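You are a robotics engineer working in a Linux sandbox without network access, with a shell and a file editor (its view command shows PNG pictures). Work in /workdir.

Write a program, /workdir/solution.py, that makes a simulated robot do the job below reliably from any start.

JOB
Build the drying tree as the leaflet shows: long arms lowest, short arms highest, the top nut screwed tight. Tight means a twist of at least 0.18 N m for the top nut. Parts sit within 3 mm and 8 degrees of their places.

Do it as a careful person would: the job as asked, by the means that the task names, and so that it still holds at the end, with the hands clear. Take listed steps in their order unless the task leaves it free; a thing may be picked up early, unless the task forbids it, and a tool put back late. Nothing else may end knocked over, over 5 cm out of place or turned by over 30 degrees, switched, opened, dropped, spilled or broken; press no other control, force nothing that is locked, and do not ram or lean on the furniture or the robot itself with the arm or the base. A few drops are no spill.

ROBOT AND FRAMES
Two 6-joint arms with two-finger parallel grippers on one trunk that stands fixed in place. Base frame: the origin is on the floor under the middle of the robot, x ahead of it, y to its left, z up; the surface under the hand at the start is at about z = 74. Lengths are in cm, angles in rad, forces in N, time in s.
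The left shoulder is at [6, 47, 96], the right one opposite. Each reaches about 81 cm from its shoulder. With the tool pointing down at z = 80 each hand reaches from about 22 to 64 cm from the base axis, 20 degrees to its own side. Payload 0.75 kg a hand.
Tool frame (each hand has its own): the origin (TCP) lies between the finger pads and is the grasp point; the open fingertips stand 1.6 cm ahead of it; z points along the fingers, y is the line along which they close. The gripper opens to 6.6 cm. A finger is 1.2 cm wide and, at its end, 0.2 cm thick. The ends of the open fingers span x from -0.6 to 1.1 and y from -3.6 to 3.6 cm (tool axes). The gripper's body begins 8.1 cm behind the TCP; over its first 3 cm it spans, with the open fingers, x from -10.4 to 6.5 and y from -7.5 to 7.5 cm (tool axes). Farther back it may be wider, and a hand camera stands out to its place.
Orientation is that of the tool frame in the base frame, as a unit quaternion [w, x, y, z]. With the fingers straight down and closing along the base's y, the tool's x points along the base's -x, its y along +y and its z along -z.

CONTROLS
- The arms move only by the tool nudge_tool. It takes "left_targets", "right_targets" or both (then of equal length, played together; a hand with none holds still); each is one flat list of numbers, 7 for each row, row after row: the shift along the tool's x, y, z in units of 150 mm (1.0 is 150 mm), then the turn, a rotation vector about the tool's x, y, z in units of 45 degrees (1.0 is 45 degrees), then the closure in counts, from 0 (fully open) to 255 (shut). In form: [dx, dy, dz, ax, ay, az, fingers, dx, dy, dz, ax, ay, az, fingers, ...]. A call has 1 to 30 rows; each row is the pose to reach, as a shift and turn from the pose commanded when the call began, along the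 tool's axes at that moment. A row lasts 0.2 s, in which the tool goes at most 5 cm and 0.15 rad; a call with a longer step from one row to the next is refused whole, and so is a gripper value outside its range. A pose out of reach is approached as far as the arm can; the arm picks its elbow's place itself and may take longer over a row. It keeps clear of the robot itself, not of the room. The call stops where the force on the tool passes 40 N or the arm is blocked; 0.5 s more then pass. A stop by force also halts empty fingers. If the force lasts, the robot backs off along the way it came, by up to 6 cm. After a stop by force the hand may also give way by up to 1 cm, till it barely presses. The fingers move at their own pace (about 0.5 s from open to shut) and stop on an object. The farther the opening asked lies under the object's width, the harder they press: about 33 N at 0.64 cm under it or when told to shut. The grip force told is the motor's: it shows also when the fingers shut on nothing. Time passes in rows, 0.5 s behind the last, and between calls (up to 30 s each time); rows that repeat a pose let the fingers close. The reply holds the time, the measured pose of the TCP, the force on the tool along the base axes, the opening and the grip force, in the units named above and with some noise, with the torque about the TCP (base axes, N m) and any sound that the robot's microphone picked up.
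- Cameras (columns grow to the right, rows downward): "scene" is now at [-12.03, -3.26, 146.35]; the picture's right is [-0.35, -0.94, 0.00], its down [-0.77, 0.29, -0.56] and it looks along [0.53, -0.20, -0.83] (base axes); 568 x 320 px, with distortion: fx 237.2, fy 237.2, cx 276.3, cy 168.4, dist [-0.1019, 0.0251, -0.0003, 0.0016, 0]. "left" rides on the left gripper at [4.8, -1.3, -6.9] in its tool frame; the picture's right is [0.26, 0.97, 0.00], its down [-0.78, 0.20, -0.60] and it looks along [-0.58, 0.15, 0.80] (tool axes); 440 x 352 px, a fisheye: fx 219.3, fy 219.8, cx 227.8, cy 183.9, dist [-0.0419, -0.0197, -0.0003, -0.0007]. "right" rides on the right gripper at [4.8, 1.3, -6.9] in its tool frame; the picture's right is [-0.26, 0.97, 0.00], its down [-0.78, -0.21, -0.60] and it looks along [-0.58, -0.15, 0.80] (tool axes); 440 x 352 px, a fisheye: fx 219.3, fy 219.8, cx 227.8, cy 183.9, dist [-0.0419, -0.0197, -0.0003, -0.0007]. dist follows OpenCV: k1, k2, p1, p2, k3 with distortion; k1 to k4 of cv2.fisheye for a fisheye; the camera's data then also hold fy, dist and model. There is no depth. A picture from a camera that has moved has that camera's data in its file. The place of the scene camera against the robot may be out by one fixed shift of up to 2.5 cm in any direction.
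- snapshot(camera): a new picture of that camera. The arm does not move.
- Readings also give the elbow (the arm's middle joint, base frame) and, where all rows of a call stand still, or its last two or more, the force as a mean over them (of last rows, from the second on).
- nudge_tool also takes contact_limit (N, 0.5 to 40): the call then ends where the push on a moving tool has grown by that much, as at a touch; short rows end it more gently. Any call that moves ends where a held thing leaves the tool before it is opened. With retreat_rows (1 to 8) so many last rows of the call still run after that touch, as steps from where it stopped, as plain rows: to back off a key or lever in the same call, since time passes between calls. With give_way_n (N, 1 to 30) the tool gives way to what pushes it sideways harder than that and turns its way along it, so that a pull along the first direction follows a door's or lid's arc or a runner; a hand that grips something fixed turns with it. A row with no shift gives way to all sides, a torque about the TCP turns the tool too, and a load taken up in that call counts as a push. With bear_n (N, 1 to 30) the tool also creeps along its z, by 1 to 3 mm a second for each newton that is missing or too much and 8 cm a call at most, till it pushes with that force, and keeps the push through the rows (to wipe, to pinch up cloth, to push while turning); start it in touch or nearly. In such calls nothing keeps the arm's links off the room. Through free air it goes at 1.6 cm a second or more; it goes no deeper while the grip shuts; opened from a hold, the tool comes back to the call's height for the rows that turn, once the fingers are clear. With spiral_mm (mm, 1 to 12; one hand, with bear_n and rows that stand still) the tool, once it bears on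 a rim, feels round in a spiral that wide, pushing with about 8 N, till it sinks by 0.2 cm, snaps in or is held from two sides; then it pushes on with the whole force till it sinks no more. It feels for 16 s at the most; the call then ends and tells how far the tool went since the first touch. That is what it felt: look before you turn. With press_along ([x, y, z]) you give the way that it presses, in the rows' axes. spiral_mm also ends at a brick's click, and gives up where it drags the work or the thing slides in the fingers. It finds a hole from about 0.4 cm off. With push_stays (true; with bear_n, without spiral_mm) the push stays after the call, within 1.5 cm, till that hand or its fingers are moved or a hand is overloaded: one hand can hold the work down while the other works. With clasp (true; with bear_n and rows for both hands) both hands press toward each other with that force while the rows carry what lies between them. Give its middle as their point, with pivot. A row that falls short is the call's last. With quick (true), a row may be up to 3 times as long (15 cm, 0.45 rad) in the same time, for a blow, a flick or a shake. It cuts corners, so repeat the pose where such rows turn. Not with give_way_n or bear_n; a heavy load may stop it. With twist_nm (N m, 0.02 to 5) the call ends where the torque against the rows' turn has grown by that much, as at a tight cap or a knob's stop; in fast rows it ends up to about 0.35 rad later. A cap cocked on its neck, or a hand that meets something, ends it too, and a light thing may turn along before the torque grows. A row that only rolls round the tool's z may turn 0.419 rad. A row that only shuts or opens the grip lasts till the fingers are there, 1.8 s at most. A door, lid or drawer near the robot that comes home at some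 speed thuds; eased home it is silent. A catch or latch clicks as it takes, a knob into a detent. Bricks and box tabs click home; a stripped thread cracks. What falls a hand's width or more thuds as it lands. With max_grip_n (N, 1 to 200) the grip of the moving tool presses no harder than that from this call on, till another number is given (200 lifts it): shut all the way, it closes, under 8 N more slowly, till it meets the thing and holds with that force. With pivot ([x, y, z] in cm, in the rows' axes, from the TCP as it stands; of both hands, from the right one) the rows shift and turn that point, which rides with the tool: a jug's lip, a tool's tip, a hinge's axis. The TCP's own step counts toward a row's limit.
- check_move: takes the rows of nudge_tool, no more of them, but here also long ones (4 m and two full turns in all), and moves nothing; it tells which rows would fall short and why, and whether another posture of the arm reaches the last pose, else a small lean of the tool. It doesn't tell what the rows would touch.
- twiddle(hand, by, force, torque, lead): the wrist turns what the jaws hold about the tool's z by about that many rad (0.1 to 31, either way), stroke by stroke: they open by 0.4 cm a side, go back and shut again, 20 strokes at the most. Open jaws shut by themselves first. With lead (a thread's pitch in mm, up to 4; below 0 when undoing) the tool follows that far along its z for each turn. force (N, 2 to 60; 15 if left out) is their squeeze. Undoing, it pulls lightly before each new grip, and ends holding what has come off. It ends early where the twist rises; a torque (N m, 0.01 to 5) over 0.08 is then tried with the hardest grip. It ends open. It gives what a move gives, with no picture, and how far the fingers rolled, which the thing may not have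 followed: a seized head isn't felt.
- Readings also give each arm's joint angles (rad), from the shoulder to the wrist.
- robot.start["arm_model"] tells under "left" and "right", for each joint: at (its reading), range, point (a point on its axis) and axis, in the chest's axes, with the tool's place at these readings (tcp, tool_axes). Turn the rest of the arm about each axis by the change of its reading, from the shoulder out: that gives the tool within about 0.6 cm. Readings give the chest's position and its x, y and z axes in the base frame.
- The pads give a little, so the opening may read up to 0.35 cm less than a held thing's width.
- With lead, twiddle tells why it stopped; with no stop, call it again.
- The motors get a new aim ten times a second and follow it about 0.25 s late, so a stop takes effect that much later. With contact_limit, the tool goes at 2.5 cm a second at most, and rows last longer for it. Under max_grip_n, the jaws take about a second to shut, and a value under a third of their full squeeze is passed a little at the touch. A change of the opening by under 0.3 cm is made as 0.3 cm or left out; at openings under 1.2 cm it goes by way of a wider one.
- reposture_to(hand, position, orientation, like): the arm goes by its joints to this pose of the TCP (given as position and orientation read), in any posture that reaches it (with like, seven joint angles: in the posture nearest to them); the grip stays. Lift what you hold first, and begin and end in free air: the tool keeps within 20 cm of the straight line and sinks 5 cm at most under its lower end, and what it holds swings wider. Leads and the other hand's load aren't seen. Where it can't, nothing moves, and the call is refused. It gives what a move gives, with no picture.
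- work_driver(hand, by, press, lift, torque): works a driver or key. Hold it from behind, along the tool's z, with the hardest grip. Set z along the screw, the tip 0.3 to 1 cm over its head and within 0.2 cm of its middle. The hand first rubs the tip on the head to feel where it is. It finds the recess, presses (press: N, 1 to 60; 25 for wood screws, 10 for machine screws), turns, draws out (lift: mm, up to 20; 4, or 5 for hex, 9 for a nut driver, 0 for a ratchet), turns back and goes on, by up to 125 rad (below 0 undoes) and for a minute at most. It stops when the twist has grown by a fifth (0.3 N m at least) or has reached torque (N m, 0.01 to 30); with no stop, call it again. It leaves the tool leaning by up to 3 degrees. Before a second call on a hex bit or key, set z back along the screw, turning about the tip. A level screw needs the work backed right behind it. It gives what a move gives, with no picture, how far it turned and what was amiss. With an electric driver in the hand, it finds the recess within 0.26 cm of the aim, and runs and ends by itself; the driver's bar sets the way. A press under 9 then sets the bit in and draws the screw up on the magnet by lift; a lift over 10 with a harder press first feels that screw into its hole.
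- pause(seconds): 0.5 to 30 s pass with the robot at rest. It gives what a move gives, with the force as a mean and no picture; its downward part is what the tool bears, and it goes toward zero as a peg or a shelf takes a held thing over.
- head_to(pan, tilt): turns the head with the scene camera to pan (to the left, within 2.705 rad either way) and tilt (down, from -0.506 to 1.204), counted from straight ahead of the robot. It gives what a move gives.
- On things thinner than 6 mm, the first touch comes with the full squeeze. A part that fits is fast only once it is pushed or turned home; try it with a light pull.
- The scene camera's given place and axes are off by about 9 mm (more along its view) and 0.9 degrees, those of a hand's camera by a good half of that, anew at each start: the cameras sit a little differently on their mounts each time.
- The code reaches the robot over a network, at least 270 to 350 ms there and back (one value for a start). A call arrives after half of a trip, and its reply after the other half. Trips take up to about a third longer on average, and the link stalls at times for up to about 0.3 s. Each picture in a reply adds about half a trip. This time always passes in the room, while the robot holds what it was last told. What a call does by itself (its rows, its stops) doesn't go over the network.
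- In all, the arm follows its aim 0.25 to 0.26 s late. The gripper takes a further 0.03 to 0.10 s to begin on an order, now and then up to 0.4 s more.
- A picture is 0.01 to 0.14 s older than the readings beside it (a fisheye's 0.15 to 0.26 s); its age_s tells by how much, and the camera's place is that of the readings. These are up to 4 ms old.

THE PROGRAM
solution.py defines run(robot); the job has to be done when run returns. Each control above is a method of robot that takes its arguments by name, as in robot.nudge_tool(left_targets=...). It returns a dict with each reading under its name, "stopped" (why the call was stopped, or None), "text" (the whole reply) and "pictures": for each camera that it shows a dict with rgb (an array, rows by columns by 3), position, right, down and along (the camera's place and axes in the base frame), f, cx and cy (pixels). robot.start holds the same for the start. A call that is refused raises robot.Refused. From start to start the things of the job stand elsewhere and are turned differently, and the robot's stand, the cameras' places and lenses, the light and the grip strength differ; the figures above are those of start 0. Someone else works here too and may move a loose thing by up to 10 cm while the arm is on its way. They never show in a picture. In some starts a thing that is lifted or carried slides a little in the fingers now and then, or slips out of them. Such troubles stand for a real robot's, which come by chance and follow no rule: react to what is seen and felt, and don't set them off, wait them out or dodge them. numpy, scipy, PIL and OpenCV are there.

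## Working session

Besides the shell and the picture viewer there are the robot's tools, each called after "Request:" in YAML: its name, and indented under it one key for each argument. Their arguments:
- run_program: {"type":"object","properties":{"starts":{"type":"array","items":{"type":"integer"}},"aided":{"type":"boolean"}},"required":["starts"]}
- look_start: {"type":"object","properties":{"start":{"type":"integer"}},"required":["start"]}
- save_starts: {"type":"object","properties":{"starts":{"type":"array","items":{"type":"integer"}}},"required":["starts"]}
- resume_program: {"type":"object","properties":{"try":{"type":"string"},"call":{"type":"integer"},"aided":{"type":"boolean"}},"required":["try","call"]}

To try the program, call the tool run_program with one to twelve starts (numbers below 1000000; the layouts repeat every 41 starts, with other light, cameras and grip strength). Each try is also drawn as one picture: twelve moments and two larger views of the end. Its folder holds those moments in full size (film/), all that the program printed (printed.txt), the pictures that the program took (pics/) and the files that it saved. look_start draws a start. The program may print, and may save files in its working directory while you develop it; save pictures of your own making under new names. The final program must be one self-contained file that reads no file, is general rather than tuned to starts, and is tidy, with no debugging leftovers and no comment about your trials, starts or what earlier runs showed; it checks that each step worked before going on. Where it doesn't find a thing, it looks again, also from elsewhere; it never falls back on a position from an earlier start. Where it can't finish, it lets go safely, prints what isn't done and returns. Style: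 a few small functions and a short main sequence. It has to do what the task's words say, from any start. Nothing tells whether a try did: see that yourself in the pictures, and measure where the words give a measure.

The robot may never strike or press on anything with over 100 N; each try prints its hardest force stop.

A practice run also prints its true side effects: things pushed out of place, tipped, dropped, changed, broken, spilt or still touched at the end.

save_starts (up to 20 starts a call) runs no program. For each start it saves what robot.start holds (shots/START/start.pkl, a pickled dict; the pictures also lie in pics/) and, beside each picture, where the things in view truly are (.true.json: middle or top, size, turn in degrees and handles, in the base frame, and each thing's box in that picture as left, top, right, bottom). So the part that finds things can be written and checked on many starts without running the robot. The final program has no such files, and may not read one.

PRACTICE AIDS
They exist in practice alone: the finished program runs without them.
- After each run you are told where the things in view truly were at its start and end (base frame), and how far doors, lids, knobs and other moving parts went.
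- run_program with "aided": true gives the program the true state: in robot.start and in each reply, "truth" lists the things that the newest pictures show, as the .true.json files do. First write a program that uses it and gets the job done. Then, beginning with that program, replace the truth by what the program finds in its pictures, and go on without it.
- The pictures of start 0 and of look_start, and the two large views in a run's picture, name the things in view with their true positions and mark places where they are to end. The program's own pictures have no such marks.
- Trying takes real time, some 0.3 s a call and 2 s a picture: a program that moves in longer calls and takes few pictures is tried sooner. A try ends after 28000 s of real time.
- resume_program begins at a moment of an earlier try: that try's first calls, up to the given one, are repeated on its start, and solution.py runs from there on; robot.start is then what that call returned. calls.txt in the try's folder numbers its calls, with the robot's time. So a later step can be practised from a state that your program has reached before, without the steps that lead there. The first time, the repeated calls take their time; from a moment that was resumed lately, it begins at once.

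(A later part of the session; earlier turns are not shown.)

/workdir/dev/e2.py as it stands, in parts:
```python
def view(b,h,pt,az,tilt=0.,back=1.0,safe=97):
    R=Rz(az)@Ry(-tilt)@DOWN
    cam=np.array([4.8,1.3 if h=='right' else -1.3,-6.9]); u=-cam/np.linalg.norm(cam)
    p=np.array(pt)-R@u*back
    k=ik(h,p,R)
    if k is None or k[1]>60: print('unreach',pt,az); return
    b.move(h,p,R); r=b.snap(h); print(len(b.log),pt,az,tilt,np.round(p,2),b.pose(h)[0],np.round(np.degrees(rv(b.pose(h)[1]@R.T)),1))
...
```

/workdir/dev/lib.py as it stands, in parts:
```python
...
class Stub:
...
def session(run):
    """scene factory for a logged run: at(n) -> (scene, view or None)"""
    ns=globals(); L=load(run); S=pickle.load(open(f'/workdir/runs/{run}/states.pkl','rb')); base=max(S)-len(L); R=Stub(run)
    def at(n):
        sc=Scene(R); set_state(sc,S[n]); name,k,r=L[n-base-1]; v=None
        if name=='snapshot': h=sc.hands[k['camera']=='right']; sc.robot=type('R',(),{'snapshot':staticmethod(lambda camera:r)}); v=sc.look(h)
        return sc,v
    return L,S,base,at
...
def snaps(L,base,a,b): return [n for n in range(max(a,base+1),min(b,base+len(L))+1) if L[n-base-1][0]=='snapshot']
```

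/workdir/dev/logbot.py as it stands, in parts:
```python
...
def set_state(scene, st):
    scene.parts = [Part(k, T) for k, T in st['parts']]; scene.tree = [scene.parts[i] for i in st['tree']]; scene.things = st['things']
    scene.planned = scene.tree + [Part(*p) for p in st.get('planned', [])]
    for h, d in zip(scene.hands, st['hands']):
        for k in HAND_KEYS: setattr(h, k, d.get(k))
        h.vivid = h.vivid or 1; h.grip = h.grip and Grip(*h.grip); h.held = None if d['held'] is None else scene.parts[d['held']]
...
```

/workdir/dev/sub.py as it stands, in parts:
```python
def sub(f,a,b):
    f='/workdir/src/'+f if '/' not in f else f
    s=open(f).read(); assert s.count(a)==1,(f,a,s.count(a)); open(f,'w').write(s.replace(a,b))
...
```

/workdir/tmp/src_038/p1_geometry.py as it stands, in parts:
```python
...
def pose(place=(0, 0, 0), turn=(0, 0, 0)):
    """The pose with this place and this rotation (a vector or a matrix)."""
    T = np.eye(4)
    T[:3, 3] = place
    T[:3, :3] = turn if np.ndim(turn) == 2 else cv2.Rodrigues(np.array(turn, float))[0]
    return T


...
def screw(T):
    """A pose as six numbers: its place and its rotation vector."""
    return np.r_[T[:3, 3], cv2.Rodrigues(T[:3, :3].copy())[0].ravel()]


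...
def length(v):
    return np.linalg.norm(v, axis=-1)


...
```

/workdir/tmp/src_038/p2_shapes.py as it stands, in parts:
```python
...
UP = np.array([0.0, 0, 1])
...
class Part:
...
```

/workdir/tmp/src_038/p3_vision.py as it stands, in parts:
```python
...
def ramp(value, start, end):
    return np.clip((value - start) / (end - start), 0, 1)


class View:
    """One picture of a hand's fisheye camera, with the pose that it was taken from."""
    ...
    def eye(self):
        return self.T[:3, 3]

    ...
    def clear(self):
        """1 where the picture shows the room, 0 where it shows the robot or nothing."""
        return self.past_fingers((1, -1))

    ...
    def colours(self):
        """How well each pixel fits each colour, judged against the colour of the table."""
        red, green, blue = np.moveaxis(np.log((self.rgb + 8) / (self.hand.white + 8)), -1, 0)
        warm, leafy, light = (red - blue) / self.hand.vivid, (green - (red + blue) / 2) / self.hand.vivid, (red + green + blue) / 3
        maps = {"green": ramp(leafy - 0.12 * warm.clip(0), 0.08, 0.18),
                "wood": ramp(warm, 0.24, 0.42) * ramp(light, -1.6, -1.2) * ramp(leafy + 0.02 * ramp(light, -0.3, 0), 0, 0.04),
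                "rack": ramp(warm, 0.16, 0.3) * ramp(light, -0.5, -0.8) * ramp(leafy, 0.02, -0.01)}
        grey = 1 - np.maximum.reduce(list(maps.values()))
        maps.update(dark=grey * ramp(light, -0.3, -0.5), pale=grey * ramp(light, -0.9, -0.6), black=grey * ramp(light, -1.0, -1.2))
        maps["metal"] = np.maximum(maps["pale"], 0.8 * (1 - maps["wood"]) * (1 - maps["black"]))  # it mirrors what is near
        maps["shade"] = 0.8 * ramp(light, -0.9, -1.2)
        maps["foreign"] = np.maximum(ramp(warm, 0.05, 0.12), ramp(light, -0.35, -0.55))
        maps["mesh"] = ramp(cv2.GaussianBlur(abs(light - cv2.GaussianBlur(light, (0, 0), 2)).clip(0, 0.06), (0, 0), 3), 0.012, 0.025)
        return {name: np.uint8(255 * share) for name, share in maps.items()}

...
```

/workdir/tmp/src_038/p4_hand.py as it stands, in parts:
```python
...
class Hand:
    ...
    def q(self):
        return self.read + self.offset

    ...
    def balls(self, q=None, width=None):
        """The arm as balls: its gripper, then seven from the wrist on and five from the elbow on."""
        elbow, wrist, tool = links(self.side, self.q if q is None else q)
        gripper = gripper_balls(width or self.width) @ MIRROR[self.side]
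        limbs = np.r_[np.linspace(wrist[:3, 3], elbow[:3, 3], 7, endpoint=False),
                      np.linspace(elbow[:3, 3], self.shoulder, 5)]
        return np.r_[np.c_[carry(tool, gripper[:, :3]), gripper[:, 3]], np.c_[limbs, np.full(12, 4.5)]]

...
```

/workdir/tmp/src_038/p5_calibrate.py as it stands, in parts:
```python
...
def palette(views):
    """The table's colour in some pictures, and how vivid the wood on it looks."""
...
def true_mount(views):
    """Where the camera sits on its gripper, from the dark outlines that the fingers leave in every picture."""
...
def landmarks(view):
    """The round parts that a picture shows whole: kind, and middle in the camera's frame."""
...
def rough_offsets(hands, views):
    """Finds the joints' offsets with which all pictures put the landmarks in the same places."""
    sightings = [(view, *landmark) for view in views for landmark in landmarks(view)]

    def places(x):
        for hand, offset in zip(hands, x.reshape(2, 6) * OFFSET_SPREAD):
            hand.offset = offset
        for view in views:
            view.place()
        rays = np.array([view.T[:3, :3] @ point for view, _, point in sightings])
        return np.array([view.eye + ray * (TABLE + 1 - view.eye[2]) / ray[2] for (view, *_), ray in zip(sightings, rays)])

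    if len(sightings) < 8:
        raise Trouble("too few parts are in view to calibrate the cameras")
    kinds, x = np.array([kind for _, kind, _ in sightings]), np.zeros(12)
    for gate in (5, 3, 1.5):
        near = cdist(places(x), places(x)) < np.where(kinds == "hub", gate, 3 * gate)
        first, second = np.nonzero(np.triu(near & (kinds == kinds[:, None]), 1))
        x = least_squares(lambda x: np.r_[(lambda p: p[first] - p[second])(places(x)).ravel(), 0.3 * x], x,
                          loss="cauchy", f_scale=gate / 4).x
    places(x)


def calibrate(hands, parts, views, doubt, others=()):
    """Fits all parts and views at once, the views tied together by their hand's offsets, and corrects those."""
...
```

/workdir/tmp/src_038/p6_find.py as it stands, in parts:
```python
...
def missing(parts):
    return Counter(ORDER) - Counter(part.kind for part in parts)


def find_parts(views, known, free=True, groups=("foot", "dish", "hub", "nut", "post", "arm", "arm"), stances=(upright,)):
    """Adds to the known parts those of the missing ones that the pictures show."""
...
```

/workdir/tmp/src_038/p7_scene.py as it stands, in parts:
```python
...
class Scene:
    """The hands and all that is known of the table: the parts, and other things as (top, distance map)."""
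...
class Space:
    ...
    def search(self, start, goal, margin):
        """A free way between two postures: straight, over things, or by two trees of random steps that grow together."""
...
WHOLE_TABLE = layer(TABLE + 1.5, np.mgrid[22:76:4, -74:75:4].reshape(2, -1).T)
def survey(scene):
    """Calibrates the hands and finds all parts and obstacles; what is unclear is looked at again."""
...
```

View /workdir/tmp/a.png

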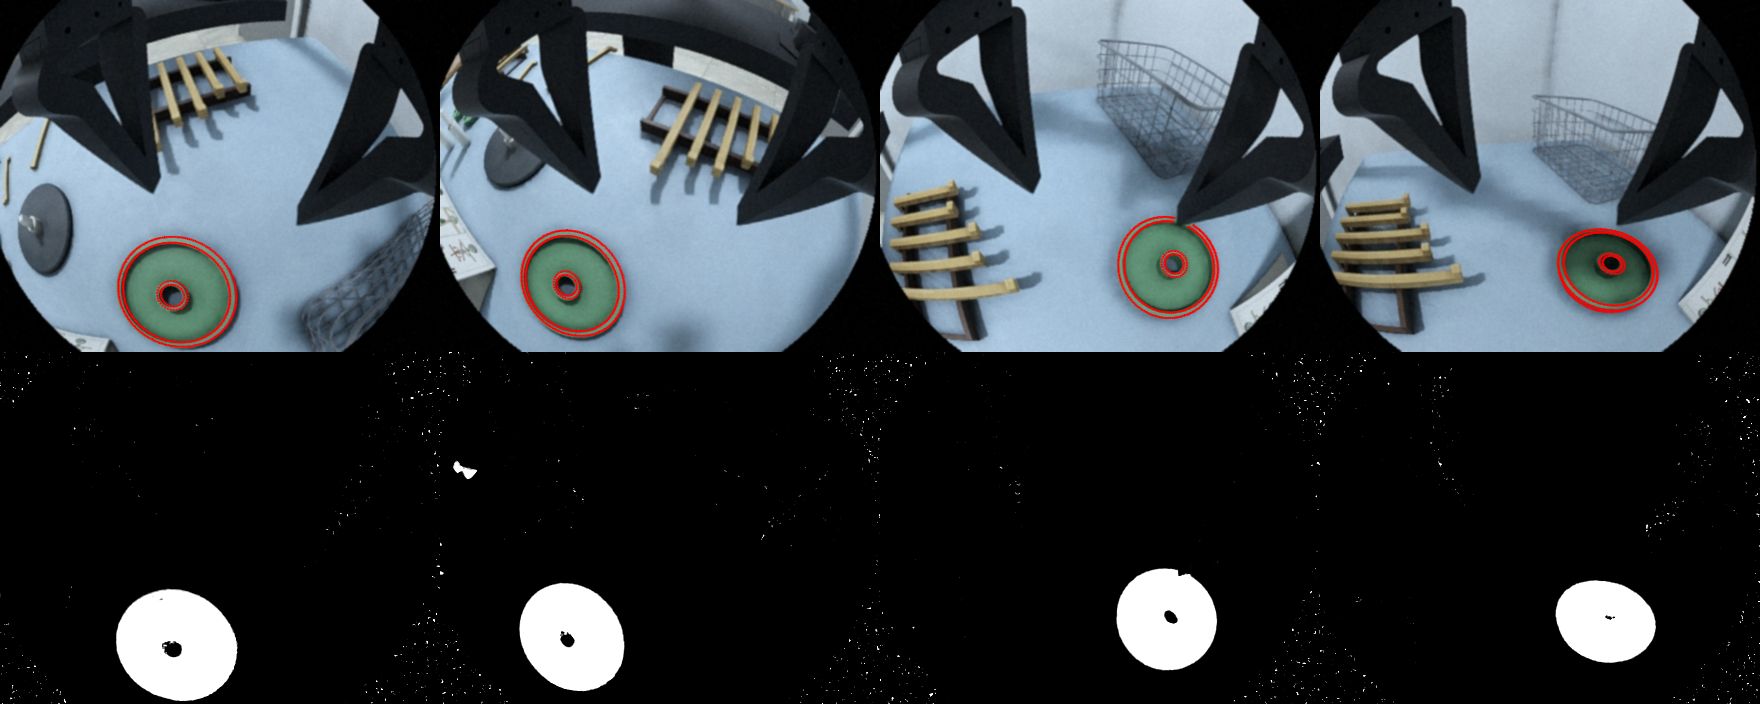

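```bash
cd /workdir && cat > dev/resurvey.py <<'E'
"""replays survey() on the logged pictures of runs"""
exec(open('/workdir/dev/lib.py').read())
import re,os
def resurvey(run,verbose=False):
    global look_round
    L,S,base,at=session(run); f=f'/workdir/runs/{run}/trace.txt'
    end=int(re.search(r'\[(\d+)\|.*surveyed',open(f).read()).group(1)) if os.path.exists(f) else len(L)
    ns=snaps(L,base,1,end); sides=[L[n-1][1]['camera'] for n in ns]
    cuts=[0]+[k for k in range(1,len(ns)) if sides[k]=='left' and sides[k-1]=='right']+[len(ns)]
    rounds=[ns[a:b] for a,b in zip(cuts,cuts[1:])]; sc=Scene(Stub(run)); used=[]
    def look_round(scene,*a):
        out=[]; used.append(dict(missing(scene.parts)))
        for n in (rounds.pop(0) if rounds else []):
            s=Scene(Stub(run)); set_state(s,S[n]); k=L[n-1][1]['camera']=='right'
            out.append(View(L[n-1][2]['pictures'][sc.hands[k].side],sc.hands[k],s.hands[1-k].balls()))
        return out
    survey(sc); old=at(end)[0]
    return sc,old,used
if __name__=='__main__':
    if os.environ.get('V'):
        _l=likeliest
        def likeliest(g,v,k):
            a=screw(g[0].T)[:2] if g else 0; r=_l(g,v,k)
            if g and 'arm' not in g[0].kind: print('   ',g[0].kind,a,screw(g[0].T)[:2],[round(x.share,2) for x in g if hasattr(x,'share')][:4],r is not None,[np.degrees(h.offset).round(1) for h in {x.hand:0 for x in v}] if g[0].kind=='dish' else '')
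            return r
    for run in sys.argv[1:]:
        t=time.time(); sc,old,used=resurvey(run)
        far=max(min(length(p.middle-q.middle) for q in sc.parts+[Part(p.kind,np.eye(4))] if q.kind==p.kind) for p in old.parts)
        print(run,'rounds',len(used),'first missing',[k for k in ('foot','dish','hub') if k in used[1]],'missing',dict(missing(sc.parts)),f'moved {far:.2f} {time.time()-t:.0f}s',flush=True)
        pickle.dump(([(p.kind,p.T) for p in sc.parts],[(h.offset,h.mount,h.white,h.vivid) for h in sc.hands],None,sc.things),open(f'/workdir/tmp/det_{run}.pkl','wb'))
E
V=1 python3 dev/resurvey.py 038_start30 | grep -v -E "post|nut|hub \["
```

```text
    foot [47.2 78. ] [47.31 77.87] [np.float64(0.03), np.float64(0.03), np.float64(0.03), np.float64(0.03)] False 
    foot [51.6  0.4] [51.59  0.3 ] [np.float64(0.53), np.float64(0.37), np.float64(0.5), np.float64(0.48)] True 
    foot [65.6 78. ] [66.01 78.07] [np.float64(0.03), np.float64(0.03), np.float64(0.03), np.float64(0.03)] False 
    foot [77.6 59.2] [77.92 59.16] [np.float64(0.33), np.float64(0.32), np.float64(0.32), np.float64(0.31)] False 
    foot [25.2 26.8] [25.5  26.54] [np.float64(0.11), np.float64(0.11), np.float64(0.1), np.float64(0.11)] False 
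    dish [64.8 21.2] [65.   21.35] [np.float64(0.45)] True [array([-0.7,  0.9, -0.3,  0.9, -0.3, -0.7]), array([-0. , -0.7,  0.2, -0.2, -0.5,  0.8])]
    dish [ 52.8 -29.2] [ 52.82 -29.39] [np.float64(0.1)] False [array([-0.7,  0.9, -0.3,  0.9, -0.3, -0.7]), array([-0. , -0.7,  0.2, -0.2, -0.5,  0.8])]
    dish [61.6 22.4] [62.76 22.18] [np.float64(0.21)] False [array([-1.1, -0.3, -0.5,  1.3,  2.1, -1.8]), array([ 0. , -0. , -0.6, -0. ,  0.2,  0.6])]
    dish [62.  23.2] [63.36 22.62] [np.float64(0.29)] False [array([-1.1, -0.2, -0.5,  1.2,  2.2, -1.6]), array([ 0.1, -0. , -0.6, -0. ,  0.1,  0.7])]
    dish [62.  21.6] [63.15 21.74] [np.float64(0.26)] False [array([-1.1, -0.2, -0.6,  1.1,  2.2, -1.6]), array([ 0.1, -0. , -0.6, -0.1,  0.1,  0.7])]
038_start30 rounds 4 first missing ['dish'] missing {'dish': 1} moved 0.00 116s
```

```bash
cd /workdir && cat > tmp/d2.py <<'E'
exec(open('/workdir/dev/resurvey.py').read().split("if __name__")[0])
_l=likeliest; SH=[]
def likeliest(g,v,k):
    r=_l(g,v,k); b=max(g,key=lambda x:getattr(x,'share',0)); SH.append(b); return r
def survey(scene):
    hands, parts, views = scene.hands, scene.parts, look_round(scene, WHOLE_TABLE, 13)
    for hand in hands:
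        own = [view for view in views if view.hand is hand]
        hand.white, hand.vivid = palette(own)
        hand.mount = true_mount(own)
    rough_offsets(hands, views); scene.marks=[sum(1 for v in views if v.hand is h for _ in landmarks(v)) for h in hands]
    find_parts(views, parts, groups=("foot", "dish", "hub"))
for run in sys.argv[1:]:
    SH.clear(); sc,old,_=resurvey(run)
    ok=lambda b: any(p.kind==b.kind and length(p.middle-b.middle)<2.5 for p in old.parts)
    print(run,sc.marks,*[f"{k}: {' '.join(f'{b.share:.2f}' for b in SH if b.kind==k and ok(b))} /{max([b.share for b in SH if b.kind==k and not ok(b)]+[0]):.2f}" for k in ('foot','dish','hub')],flush=True)
E
export OMP_NUM_THREADS=1 OPENBLAS_NUM_THREADS=1; time (ls runs | grep -E "^03[4678]_" | xargs -P2 -n8 python3 tmp/d2.py | sort)
```

```text
034_start11 [8, 24] foot: 0.51 /0.21 dish: 0.76 /0.00 hub: 0.78 0.78 0.77 /0.09
034_start12 [13, 14] foot: 0.77 /0.20 dish: 0.79 /0.00 hub: 0.86 0.82 0.83 /0.20
034_start13 [4, 19] foot: 0.45 /0.26 dish: 0.79 /0.00 hub: 0.77 0.75 0.75 /0.18
034_start14 [17, 11] foot: 0.80 /0.27 dish: 0.82 /0.00 hub: 0.85 0.84 0.81 /0.08
034_start15 [7, 18] foot: 0.80 /0.32 dish: 0.75 /0.00 hub: 0.86 0.87 0.78 /0.11
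034_start16 [8, 14] foot: 0.84 /0.23 dish: 0.76 /0.00 hub: 0.78 0.82 0.77 /0.10
034_start17 [9, 20] foot: 0.70 /0.28 dish: 0.84 /0.00 hub: 0.83 0.82 0.79 /0.11
034_start18 [5, 20] foot: 0.84 /0.35 dish: 0.77 /0.00 hub: 0.85 0.72 0.84 /0.10
036_start19 [4, 18] foot: 0.64 /0.19 dish: 0.54 /0.00 hub: 0.78 0.80 0.33 /0.09
036_start20 [7, 14] foot: 0.51 /0.27 dish: 0.76 /0.00 hub: 0.79 0.71 0.52 /0.10
036_start22 [8, 18] foot: 0.80 /0.37 dish: 0.77 /0.00 hub: 0.84 0.82 0.80 /0.15
036_start23 [3, 22] foot: 0.77 /0.27 dish: 0.73 /0.00 hub: 0.81 0.80 0.80 /0.12
036_start24 [6, 16] foot: 0.71 /0.31 dish: 0.85 /0.00 hub: 0.88 0.88 0.87 /0.14
036_start25 [2, 14] foot: 0.62 /0.07 dish: 0.64 /0.00 hub: 0.71 0.78 0.80 /0.14
037_start19 [4, 19] foot: 0.76 /0.20 dish: 0.50 /0.00 hub: 0.79 0.80 0.54 /0.22
037_start20 [7, 14] foot: 0.64 /0.28 dish: 0.77 /0.00 hub: 0.79 0.73 0.56 /0.15
037_start21 [8, 15] foot: 0.80 /0.31 dish: 0.78 /0.00 hub: 0.87 0.85 0.75 /0.18
037_start26 [11, 11] foot: 0.73 /0.29 dish: 0.71 /0.00 hub: 0.78 0.65 0.75 /0.15
037_start27 [14, 14] foot: 0.84 /0.31 dish: 0.72 /0.00 hub: 0.86 0.88 0.84 /0.18
037_start28 [9, 22] foot: 0.84 /0.37 dish: 0.81 /0.00 hub: 0.76 0.87 0.76 /0.09
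037_start37 [7, 17] foot: 0.45 /0.24 dish: 0.76 /0.00 hub: 0.84 0.82 0.79 /0.11
037_start40 [10, 19] foot: 0.82 /0.32 dish: 0.80 /0.00 hub: 0.86 0.74 0.81 /0.09
038_start29 [8, 14] foot: 0.73 /0.26 dish: 0.78 /0.00 hub: 0.81 0.79 0.82 /0.14
038_start30 [3, 18] foot: 0.53 /0.33 dish:  /0.45 hub: 0.87 0.84 0.77 /0.30
038_start31 [7, 19] foot: 0.79 /0.37 dish: 0.80 /0.00 hub: 0.85 0.83 0.80 /0.18
038_start32 [15, 15] foot: 0.79 /0.27 dish: 0.79 /0.00 hub: 0.86 0.82 0.80 /0.10
038_start33 [9, 14] foot: 0.78 /0.36 dish: 0.82 /0.00 hub: 0.82 0.71 0.75 /0.10
038_start34 [7, 14] foot: 0.57 /0.27 dish: 0.72 /0.00 hub: 0.85 0.81 0.60 /0.10
038_start35 [8, 12] foot: 0.82 /0.24 dish: 0.70 /0.00 hub: 0.77 0.80 0.73 /0.12
038_start36 [6, 24] foot: 0.77 /0.29 dish: 0.75 /0.00 hub: 0.82 0.81 0.79 /0.15
real	1m14.272s
user	2m17.184s
sys	0m1.820s
```

```bash
cd /workdir && cat > tmp/e.py <<'E'
exec(open('/workdir/dev/sub.py').read())
sub('p5_calibrate.py','''with which all pictures put the landmarks in the same places."""''','''with which all pictures put the landmarks in the same places; gives the foot and the dish there."""''')
sub('p5_calibrate.py','''f_scale=gate / 4).x
    places(x)
''','''f_scale=gate / 4).x
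    found = places(x) - UP
    return [Part(kind, pose(np.median(found[kinds == kind], axis=0))) for kind in ("foot", "dish") if kind in kinds]
''')
sub('p7_scene.py','''    rough_offsets(hands, views)
    find_parts(views, parts, groups=("foot", "dish", "hub"))
    calibrate(hands, parts, views, 0.5)
''','''    calibrate(hands, rough_offsets(hands, views), views, 0.4)
    find_parts(views, parts, groups=("foot", "dish", "hub"))
    calibrate(hands, parts, views, 0.4)
''')
sub('p3_vision.py','''ramp(light, -0.35, -0.55))
''','''ramp(light, -0.35, -0.55)) * (1 - maps["green"])
''')
sub('/workdir/tmp/d2.py','rough_offsets(hands, views);','calibrate(hands, rough_offsets(hands, views), views, 0.4);')
E
python3 tmp/e.py; export OMP_NUM_THREADS=1 OPENBLAS_NUM_THREADS=1; time (ls runs | grep -E "^03[4678]_" | xargs -P2 -n8 python3 tmp/d2.py | sort); sed -n 128,156p runs/038_start32/trace.txt | cut -c1-200
```

```text
034_start11 [8, 24] foot: 0.85 /0.20 dish: 0.77 /0.00 hub: 0.78 0.78 0.76 /0.12
034_start12 [13, 14] foot: 0.83 /0.21 dish: 0.80 /0.00 hub: 0.86 0.83 0.84 /0.19
034_start13 [4, 18] foot: 0.81 /0.26 dish: 0.79 /0.00 hub: 0.77 0.68 0.74 /0.18
034_start14 [17, 11] foot: 0.81 /0.28 dish: 0.83 /0.00 hub: 0.85 0.84 0.81 /0.08
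034_start15 [7, 18] foot: 0.86 /0.30 dish: 0.76 /0.00 hub: 0.87 0.86 0.79 /0.11
034_start16 [8, 14] foot: 0.76 /0.22 dish: 0.76 /0.00 hub: 0.78 0.71 0.68 /0.09
034_start17 [9, 21] foot: 0.82 /0.27 dish: 0.84 /0.00 hub: 0.77 0.81 0.74 /0.09
034_start18 [5, 19] foot: 0.86 /0.33 dish: 0.80 /0.00 hub: 0.86 0.83 0.68 /0.09
036_start19 [4, 18] foot: 0.87 /0.24 dish: 0.55 /0.00 hub: 0.79 0.80 0.78 /0.09
036_start20 [7, 14] foot: 0.79 /0.32 dish: 0.77 /0.00 hub: 0.79 0.74 0.55 /0.13
036_start22 [8, 18] foot: 0.84 /0.36 dish: 0.77 /0.00 hub: 0.84 0.83 0.80 /0.14
036_start23 [3, 22] foot: 0.83 /0.31 dish: 0.80 /0.00 hub: 0.81 0.80 0.81 /0.12
036_start24 [6, 16] foot: 0.81 /0.33 dish: 0.85 /0.00 hub: 0.88 0.88 0.87 /0.13
036_start25 [2, 14] foot: 0.75 /0.06 dish: 0.82 /0.00 hub: 0.76 0.70 0.82 /0.15
037_start19 [4, 19] foot: 0.87 /0.20 dish: 0.56 /0.00 hub: 0.79 0.81 0.77 /0.09
037_start20 [7, 14] foot: 0.79 /0.31 dish: 0.77 /0.00 hub: 0.79 0.75 0.56 /0.13
037_start21 [8, 15] foot: 0.80 /0.31 dish: 0.82 /0.00 hub: 0.87 0.82 0.75 /0.16
037_start26 [11, 11] foot: 0.76 /0.26 dish: 0.73 /0.00 hub: 0.83 0.73 0.76 /0.15
037_start27 [15, 13] foot: 0.85 /0.34 dish: 0.79 /0.00 hub: 0.81 0.88 0.85 /0.17
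037_start28 [9, 22] foot: 0.85 /0.37 dish: 0.81 /0.00 hub: 0.82 0.86 0.76 /0.09
037_start37 [7, 17] foot: 0.85 /0.25 dish: 0.77 /0.00 hub: 0.83 0.83 0.77 /0.10
037_start40 [10, 19] foot: 0.82 /0.34 dish: 0.80 /0.00 hub: 0.86 0.87 0.76 /0.10
038_start29 [8, 14] foot: 0.67 /0.25 dish: 0.80 /0.00 hub: 0.80 0.72 0.81 /0.14
038_start30 [4, 18] foot: 0.81 /0.32 dish:  /0.72 hub: 0.87 0.84 0.77 /0.15
038_start31 [7, 19] foot: 0.84 /0.38 dish: 0.80 /0.00 hub: 0.79 0.83 0.78 /0.17
038_start32 [15, 15] foot: 0.83 /0.32 dish: 0.78 /0.00 hub: 0.87 0.82 0.82 /0.08
038_start33 [9, 14] foot: 0.80 /0.38 dish: 0.82 /0.00 hub: 0.82 0.70 0.72 /0.10
038_start34 [7, 14] foot: 0.83 /0.26 dish: 0.77 /0.00 hub: 0.77 0.72 0.75 /0.09
038_start35 [8, 11] foot: 0.84 /0.26 dish: 0.71 /0.00 hub: 0.78 0.81 0.73 /0.12
038_start36 [6, 25] foot: 0.46 /0.29 dish: 0.75 /0.00 hub: 0.37 0.32 0.29 /0.12
[510|1029s|163c] 7 long arm
[513|1039s|164c]   take long arm@37,-41,75(up 0.0) right tilt 0 w1.2 - at [11.5  0.2  0.6]
[516|1044s|164c]       near long arm [ 0.21 -0.09 -0.09] [-0.1 -0.1 -0. ] share 0.71/1
[520|1050s|165c]       near long arm [-0.07 -0.08 -0.01] [-0.6  0.   0.5] share 0.78/3
[523|1054s|166c]       near long arm [-0.01 -0.04  0.01] [-0.4  0.   0.1] share 0.79/4
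[527|1062s|166c]     taken pad off [-0.02  0.05  0.  ] turn [0.  0.4 0. ] w 1.1
[529|1064s|166c]       hold share 0.76/1 pad [-0.13 -0.09 -0.01] turn [-0.   0.4 -0.2] w 1.1
[533|1076s|168c]       hold share 0.71/1 pad [ 0.07 -0.06  0.01] turn [ 0.  -0.1  0.3] w 1.1
[533|1076s|168c]   take long arm@45,3,94(up 0.9) left tilt 24 w1.2 fit at [0.5 0.  0.8]
[537|1087s|168c]       near long arm [ 0.13  0.05 -0.11] [ 1.1  0.3 -0.3] share 0.84/1
[541|1093s|169c]       near long arm [ 0.05  0.03 -0.11] [ 0.6 -0.2  0.3] share 0.82/3
[544|1098s|170c]       near long arm [-0.01 -0.01  0.  ] [ 0.6 -0.   0.1] share 0.82/4
[548|1106s|170c]     taken pad off [-0.06  0.   -0.1 ] turn [0.  0.5 0. ] w 1.1
[554|1120s|170c]   handover True
[558|1129s|170c]       hold share 0.68/1 pad [-0.05 -0.    0.09] turn [-0.   0.   0.2] w 1.1
[562|1134s|172c]       hold share 0.60/3 pad [-0.08 -0.02  0.09] turn [-0.  -0.3  0.2] w 1.09
[563|1138s|172c]   lined up left tilt 11 room 0.69
[563|1138s|172c]     base moved [-0.01  0.2  -0.07] [-1.6 -0.6 -0.4] tilt [ 0.4 -0. ] share 0.78/3
[581|1184s|172c]     thread True pecks 1 7,-1,-13 >63,5,-112
[589|1203s|172c]     slid [0.65 0.08 0.18] [-0.2 -0.7  0.2] F [ 4.  -5.7  5. ]
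[593|1209s|173c]     height left 0.04 share 0.07 views 1
[597|1214s|174c]     height left -0.44 share 0.07 views 3
[597|1214s|174c] TROUBLE Lost: the long arm has not stayed on the tree  <build add_part put_on push_home>
[626|1292s|178c]   tree moved [-0.09  0.13 -0.07] [ 0.5  0.8 -0.1] share 0.66/5
[626|1292s|181c]   looked again, missing {}
[626|1292s|181c] 7 long arm
[626|1292s|182c]   take long arm@38,3,81(up 0.6) left tilt 4 w1.2 - at [3.  0.  0.8]
[629|1304s|182c]       near long arm [-0.13 -0.05 -0.08] [ 0.5  0.4 -0.2] share 0.80/1
[634|1312s|183c]       near long arm [ 0.03  0.   -0.01] [0.2 0.1 0.1] share 0.76/3
real	1m24.991s
user	2m35.416s
sys	0m1.743s
```

```bash
cd /workdir && cat > tmp/e.py <<'E'
exec(open('/workdir/dev/sub.py').read())
sub('p7_scene.py','''    calibrate(hands, rough_offsets(hands, views), views, 0.4)
    find_parts(views, parts, groups=("foot", "dish", "hub"))
    calibrate(hands, parts, views, 0.4)
''','''    rough = rough_offsets(hands, views)
    for doubt in (0.5, 0.2):
        find_parts(views, parts, groups=("foot", "dish", "hub"))
        calibrate(hands, parts + [part for part in rough if part.kind in missing(parts)], views, doubt)
''')
E
python3 tmp/e.py; cat > dev/thr.py <<'E'
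import re,glob,sys,numpy as np,collections
D=collections.defaultdict(list)
for f in sorted(glob.glob(f'/workdir/runs/{sys.argv[1]}_*/trace.txt')):
    for l in open(f):
        if m:=re.match(r'\[.*\] \d+ (.*)',l): kind=m.group(1).split()[-1]
        if 'thread' in l and 'pecks' in l:
            w=l.split(); last=[int(x) for x in w[-1].strip('>').split(',')]; D[kind].append((np.hypot(*last[:2]),w[2],f.split('/')[3],l.strip()[:170]))
for k,v in D.items():
    a=np.array([x[0] for x in v if x[1]=='True']); print(k,len(v),'false',sum(x[1]!='True' for x in v),np.percentile(a,[50,90,97,100]).round())
    for x in sorted(v,reverse=True)[:6 if k=='arm' else 3]: print('    ',*x[2:])
E
python3 dev/thr.py '03[78]'; S=3 C=3 BOX="(140,110,320,270)" python3 dev/see.py 038_start32:556-597
```

```text
dish 38 false 4 [27. 52. 57. 61.]
     038_start36 [191|431s|80c]     thread True pecks 1 -5,-48,-117 >-7,-61,-197
     037_start27 [272|606s|99c]     thread True pecks 1 7,41,-103 >14,55,-173
     038_start29 [218|481s|108c]     thread True pecks 1 -5,31,-104 >-1,55,-190
post 46 false 1 [14. 29. 34. 48.]
     037_start37 [941|1992s|165c]     thread True pecks 3 5,6,-36 >14,-15,-36 36,14,-37 28,5,-85 >46,13,-112
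     037_start28 [270|594s|100c]     thread False pecks 14 5,4,-1 2,7,-1 9,-2,1 -8,14,0 -1,-9,-0 18,13,6 -20,1,5 14,-13,5 -3,20,3 1,-21,5 31,17,12 -15,8,8 9,-10,5 2,35,9
     037_start27 [941|1964s|176c]     thread True pecks 1 20,-0,-50 >33,-8,-96
hub 56 false 0 [20. 42. 51. 68.]
     037_start40 [885|1742s|147c]     thread True pecks 1 32,3,-116 >66,16,-149
     037_start19 [1024|2130s|176c]     thread True pecks 1 2,-27,-89 >17,-52,-167
     038_start29 [1109|2310s|239c]     thread True pecks 1 -13,17,-73 >-26,42,-145
arm 176 false 3 [18. 42. 54. 68.]
     038_start35 [863|1811s|226c]     thread False pecks 1 38,11,-149 >81,17,-154
     037_start37 [1193|2524s|206c]     thread True pecks 1 26,15,-74 >59,34,-127
     037_start20 [1428|2969s|217c]     thread False pecks 14 6,9,106 18,19,104 16,21,100 -19,27,91 -14,11,86 36,28,83 -13,13,78 17,15,84 4,28,73 -13,4,70 52,18,103 12,17,95 39,4,97 57,32,
     037_start28 [1217|2480s|231c]     thread True pecks 1 -21,24,-100 >-44,46,-151
     038_start32 [581|1184s|172c]     thread True pecks 1 7,-1,-13 >63,5,-112
     037_start19 [1313|2738s|221c]     thread True pecks 11 21,6,-12 >16,2,-21 25,2,-19 39,3,-17 11,9,-15 31,-15,-18 38,10,-17 10,-9,-18 49,-15,-21 23,29,-17 21,-29,-18 41,18,-93 >59,21,-
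nut 12 false 0 [25. 33. 44. 50.]
     038_start34 [1399|2958s|313c]     thread True pecks 2 -21,76,15 -21,25,-49 >-31,39,-49
     038_start31 [1312|2726s|267c]     thread True pecks 2 -5,53,19 -16,-12,-43 >-27,-19,-48
     038_start29 [1440|3002s|292c]     thread True pecks 2 9,53,9 -17,-11,-57 >-27,-17,-58
```

View /workdir/tmp/a.png

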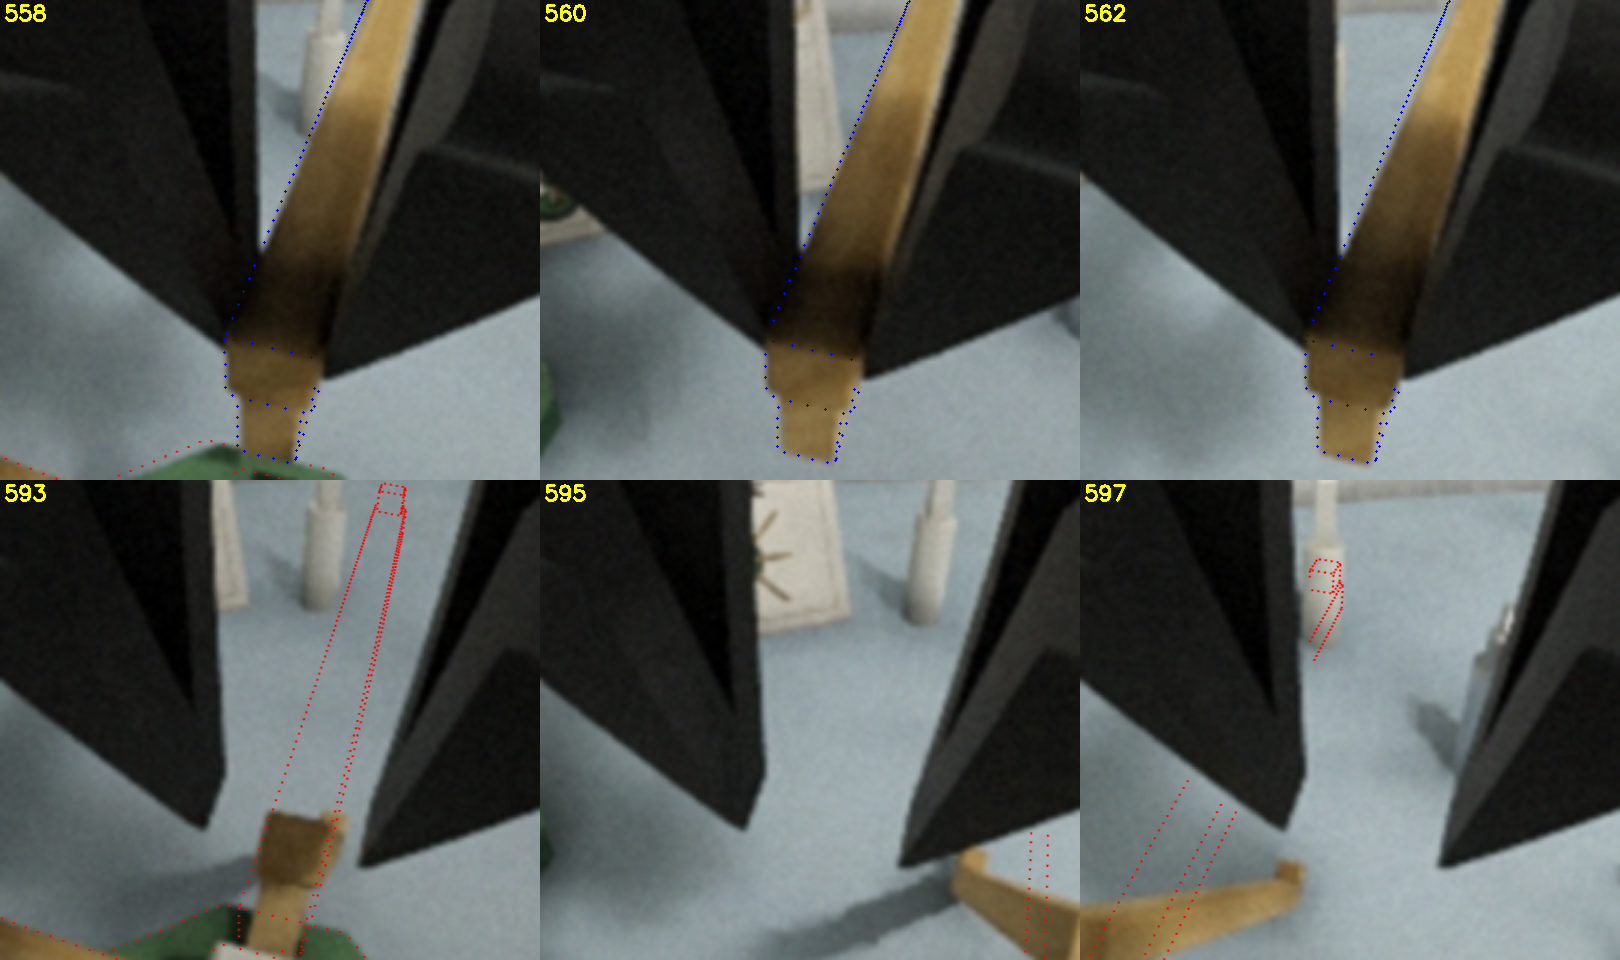

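```bash
cd /workdir && cat > dev/ends.py <<'E'
"""ends.py RUNS -> tmp/a.png: the tree at the end (film) and the last hand picture of the nut"""
import cv2,sys,glob,numpy as np
ims=[]
for r in sys.argv[1:]:
    a=cv2.imread(sorted(glob.glob(f'{r}/film/*.png'))[-1]); H,W=a.shape[:2]
    a=cv2.resize(a[int(.33*H):int(.9*H),int(.3*W):int(.68*W)],(440,380),interpolation=cv2.INTER_CUBIC)
    cv2.putText(a,r.split('/')[-1],(4,20),0,.6,(0,0,255),2); ims.append(a)
ims+=[0*ims[0]]*(-len(ims)%4)
cv2.imwrite('/workdir/tmp/a.png',np.vstack([np.hstack(ims[k:k+4]) for k in range(0,len(ims),4)]))
E
python3 dev/ends.py runs/038_start{29,31,32,33,34,35,36}; for s in 29 31 32 33 34 35 36; do echo $s $(grep -c "stroke" runs/038_start$s/trace.txt) $(grep tighten runs/038_start$s/trace.txt | cut -d' ' -f2-); done; grep -h "SLID" runs/038_*/trace.txt | cut -c1-140; grep -h "height left" runs/038_*/trace.txt | awk '{print $4}' | sort -n | tail -n 8 | xargs
```

```text
29 11 tighten True twist 0.38 w 3.18
31 11 tighten True twist 0.39 w 3.25
32 10 tighten True twist 0.40 w 3.2
33 10 tighten True twist 0.38 w 3.24
34 11 tighten True twist 0.40 w 3.23
35 10 tighten True twist 0.39 w 3.19
36 10 tighten True twist 0.44 w 3.26
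[296|639s|116c]       hold SLID share 0.86/1 pad [-0.11 -0.07  0.22] turn [-0.1 -4.6 -0.1] w 5.81
[467|1013s|146c]       hold SLID share 0.66/1 pad [0.   0.25 0.01] turn [ 0.1  5.2 -0.5] w 1.07
[529|1088s|130c]       hold SLID share 0.76/1 pad [-0.01  0.1   0.48] turn [-0.  -2.4  0.1] w 5.77
[702|1446s|158c]       hold SLID share 0.79/1 pad [ 0.01 -0.01  0.05] turn [-0.   6.6 -0. ] w 1.08
[738|1524s|197c]       hold SLID share 0.62/1 pad [-0.01  0.13 -0.02] turn [-0.  -6.9  0.1] w 1.1
[1089|2285s|204c]       hold SLID share 0.69/3 pad [ 0.05 -0.03 -0.36] turn [0.  1.5 0.1] w 1.08
0.36 0.42 0.47 0.51 0.52 0.56 0.66 0.94
```

View /workdir/tmp/a.png

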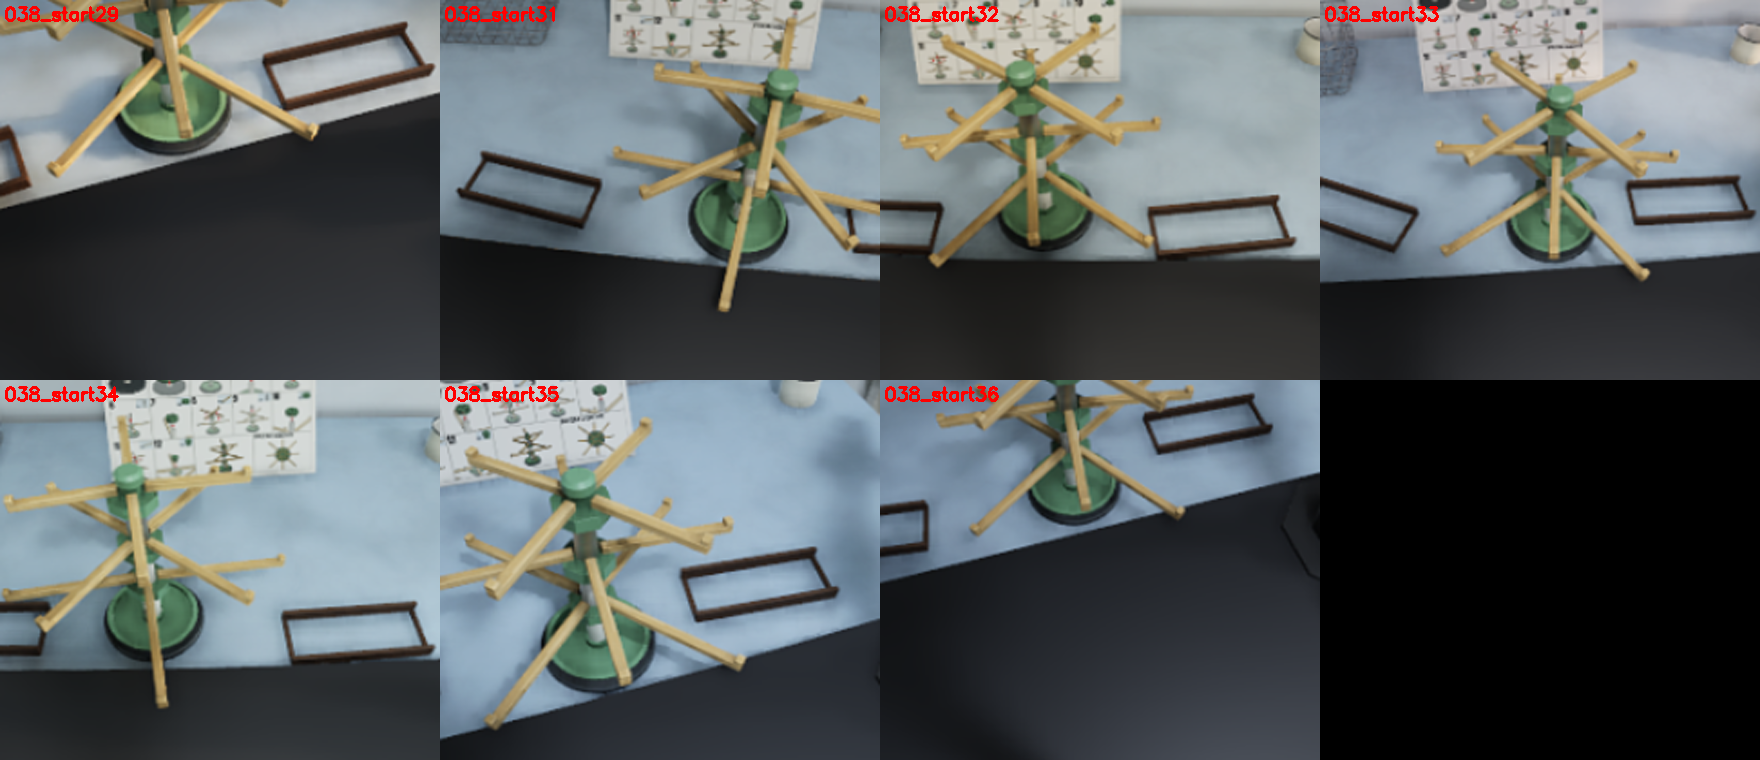

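```bash
cd /workdir && cat > dev/high.py <<'E'
import re,glob,sys
for f in sorted(glob.glob(f'/workdir/runs/{sys.argv[1]}_*/trace.txt')):
    steps=[]
    for l in open(f):
        if m:=re.match(r'\[(\d+)\|.*\] (\d+ .*)',l): steps.append([m.group(1),m.group(2)])
        if m:=re.search(r'slid \[(.*?)\]',l): steps[-1].append('felt '+m.group(1).split()[-1])
        if m:=re.search(r'height left (\S+) share (\S+) views (\d)',l): steps[-1].append((float(m.group(1)),float(m.group(2)),int(m.group(3))))
    for s in steps:
        if any(isinstance(x,tuple) and x[0]>.2 and x[2]>1 for x in s): print(f.split('/')[3],*s)
E
python3 dev/high.py '03[78]'; sed -i 's/a\[int(.33\*H):int(.9\*H),int(.3\*W):int(.68\*W)\],(440,380)/a[int(.08*H):int(.9*H),int(.27*W):int(.75*W)],(440,430)/' dev/ends.py; python3 dev/ends.py runs/038_start{29,36}
```

```text
037_start20 1802 19 short arm felt 0.05 (0.23, 0.69, 1) (0.23, 0.69, 3)
037_start21 459 6 long arm felt -0.01 (0.19, 0.8, 1) (0.38, 0.82, 3)
037_start21 916 14 medium arm felt 0.06 (0.21, 0.81, 1) (0.22, 0.81, 3)
037_start26 1087 15 top post (0.34, 0.12, 3) (0.34, 0.12, 3) (0.34, 0.12, 3) (0.34, 0.12, 3)
037_start26 1155 15 top post (2.14, 0.14, 3) (2.14, 0.14, 3) (2.14, 0.14, 3) (2.14, 0.14, 3)
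037_start26 1225 15 top post (0.31, 0.15, 3) (0.31, 0.15, 3) (0.31, 0.15, 3) (0.31, 0.15, 3)
037_start26 1296 15 top post (0.88, 0.12, 3) (0.88, 0.12, 3) (0.88, 0.12, 3) (0.88, 0.12, 3)
038_start31 360 7 long arm felt 0.04 (0.35, 0.62, 1) (0.31, 0.53, 3)
038_start31 1154 20 short arm felt 0.07 (0.28, 0.65, 1) (0.21, 0.7, 3)
```

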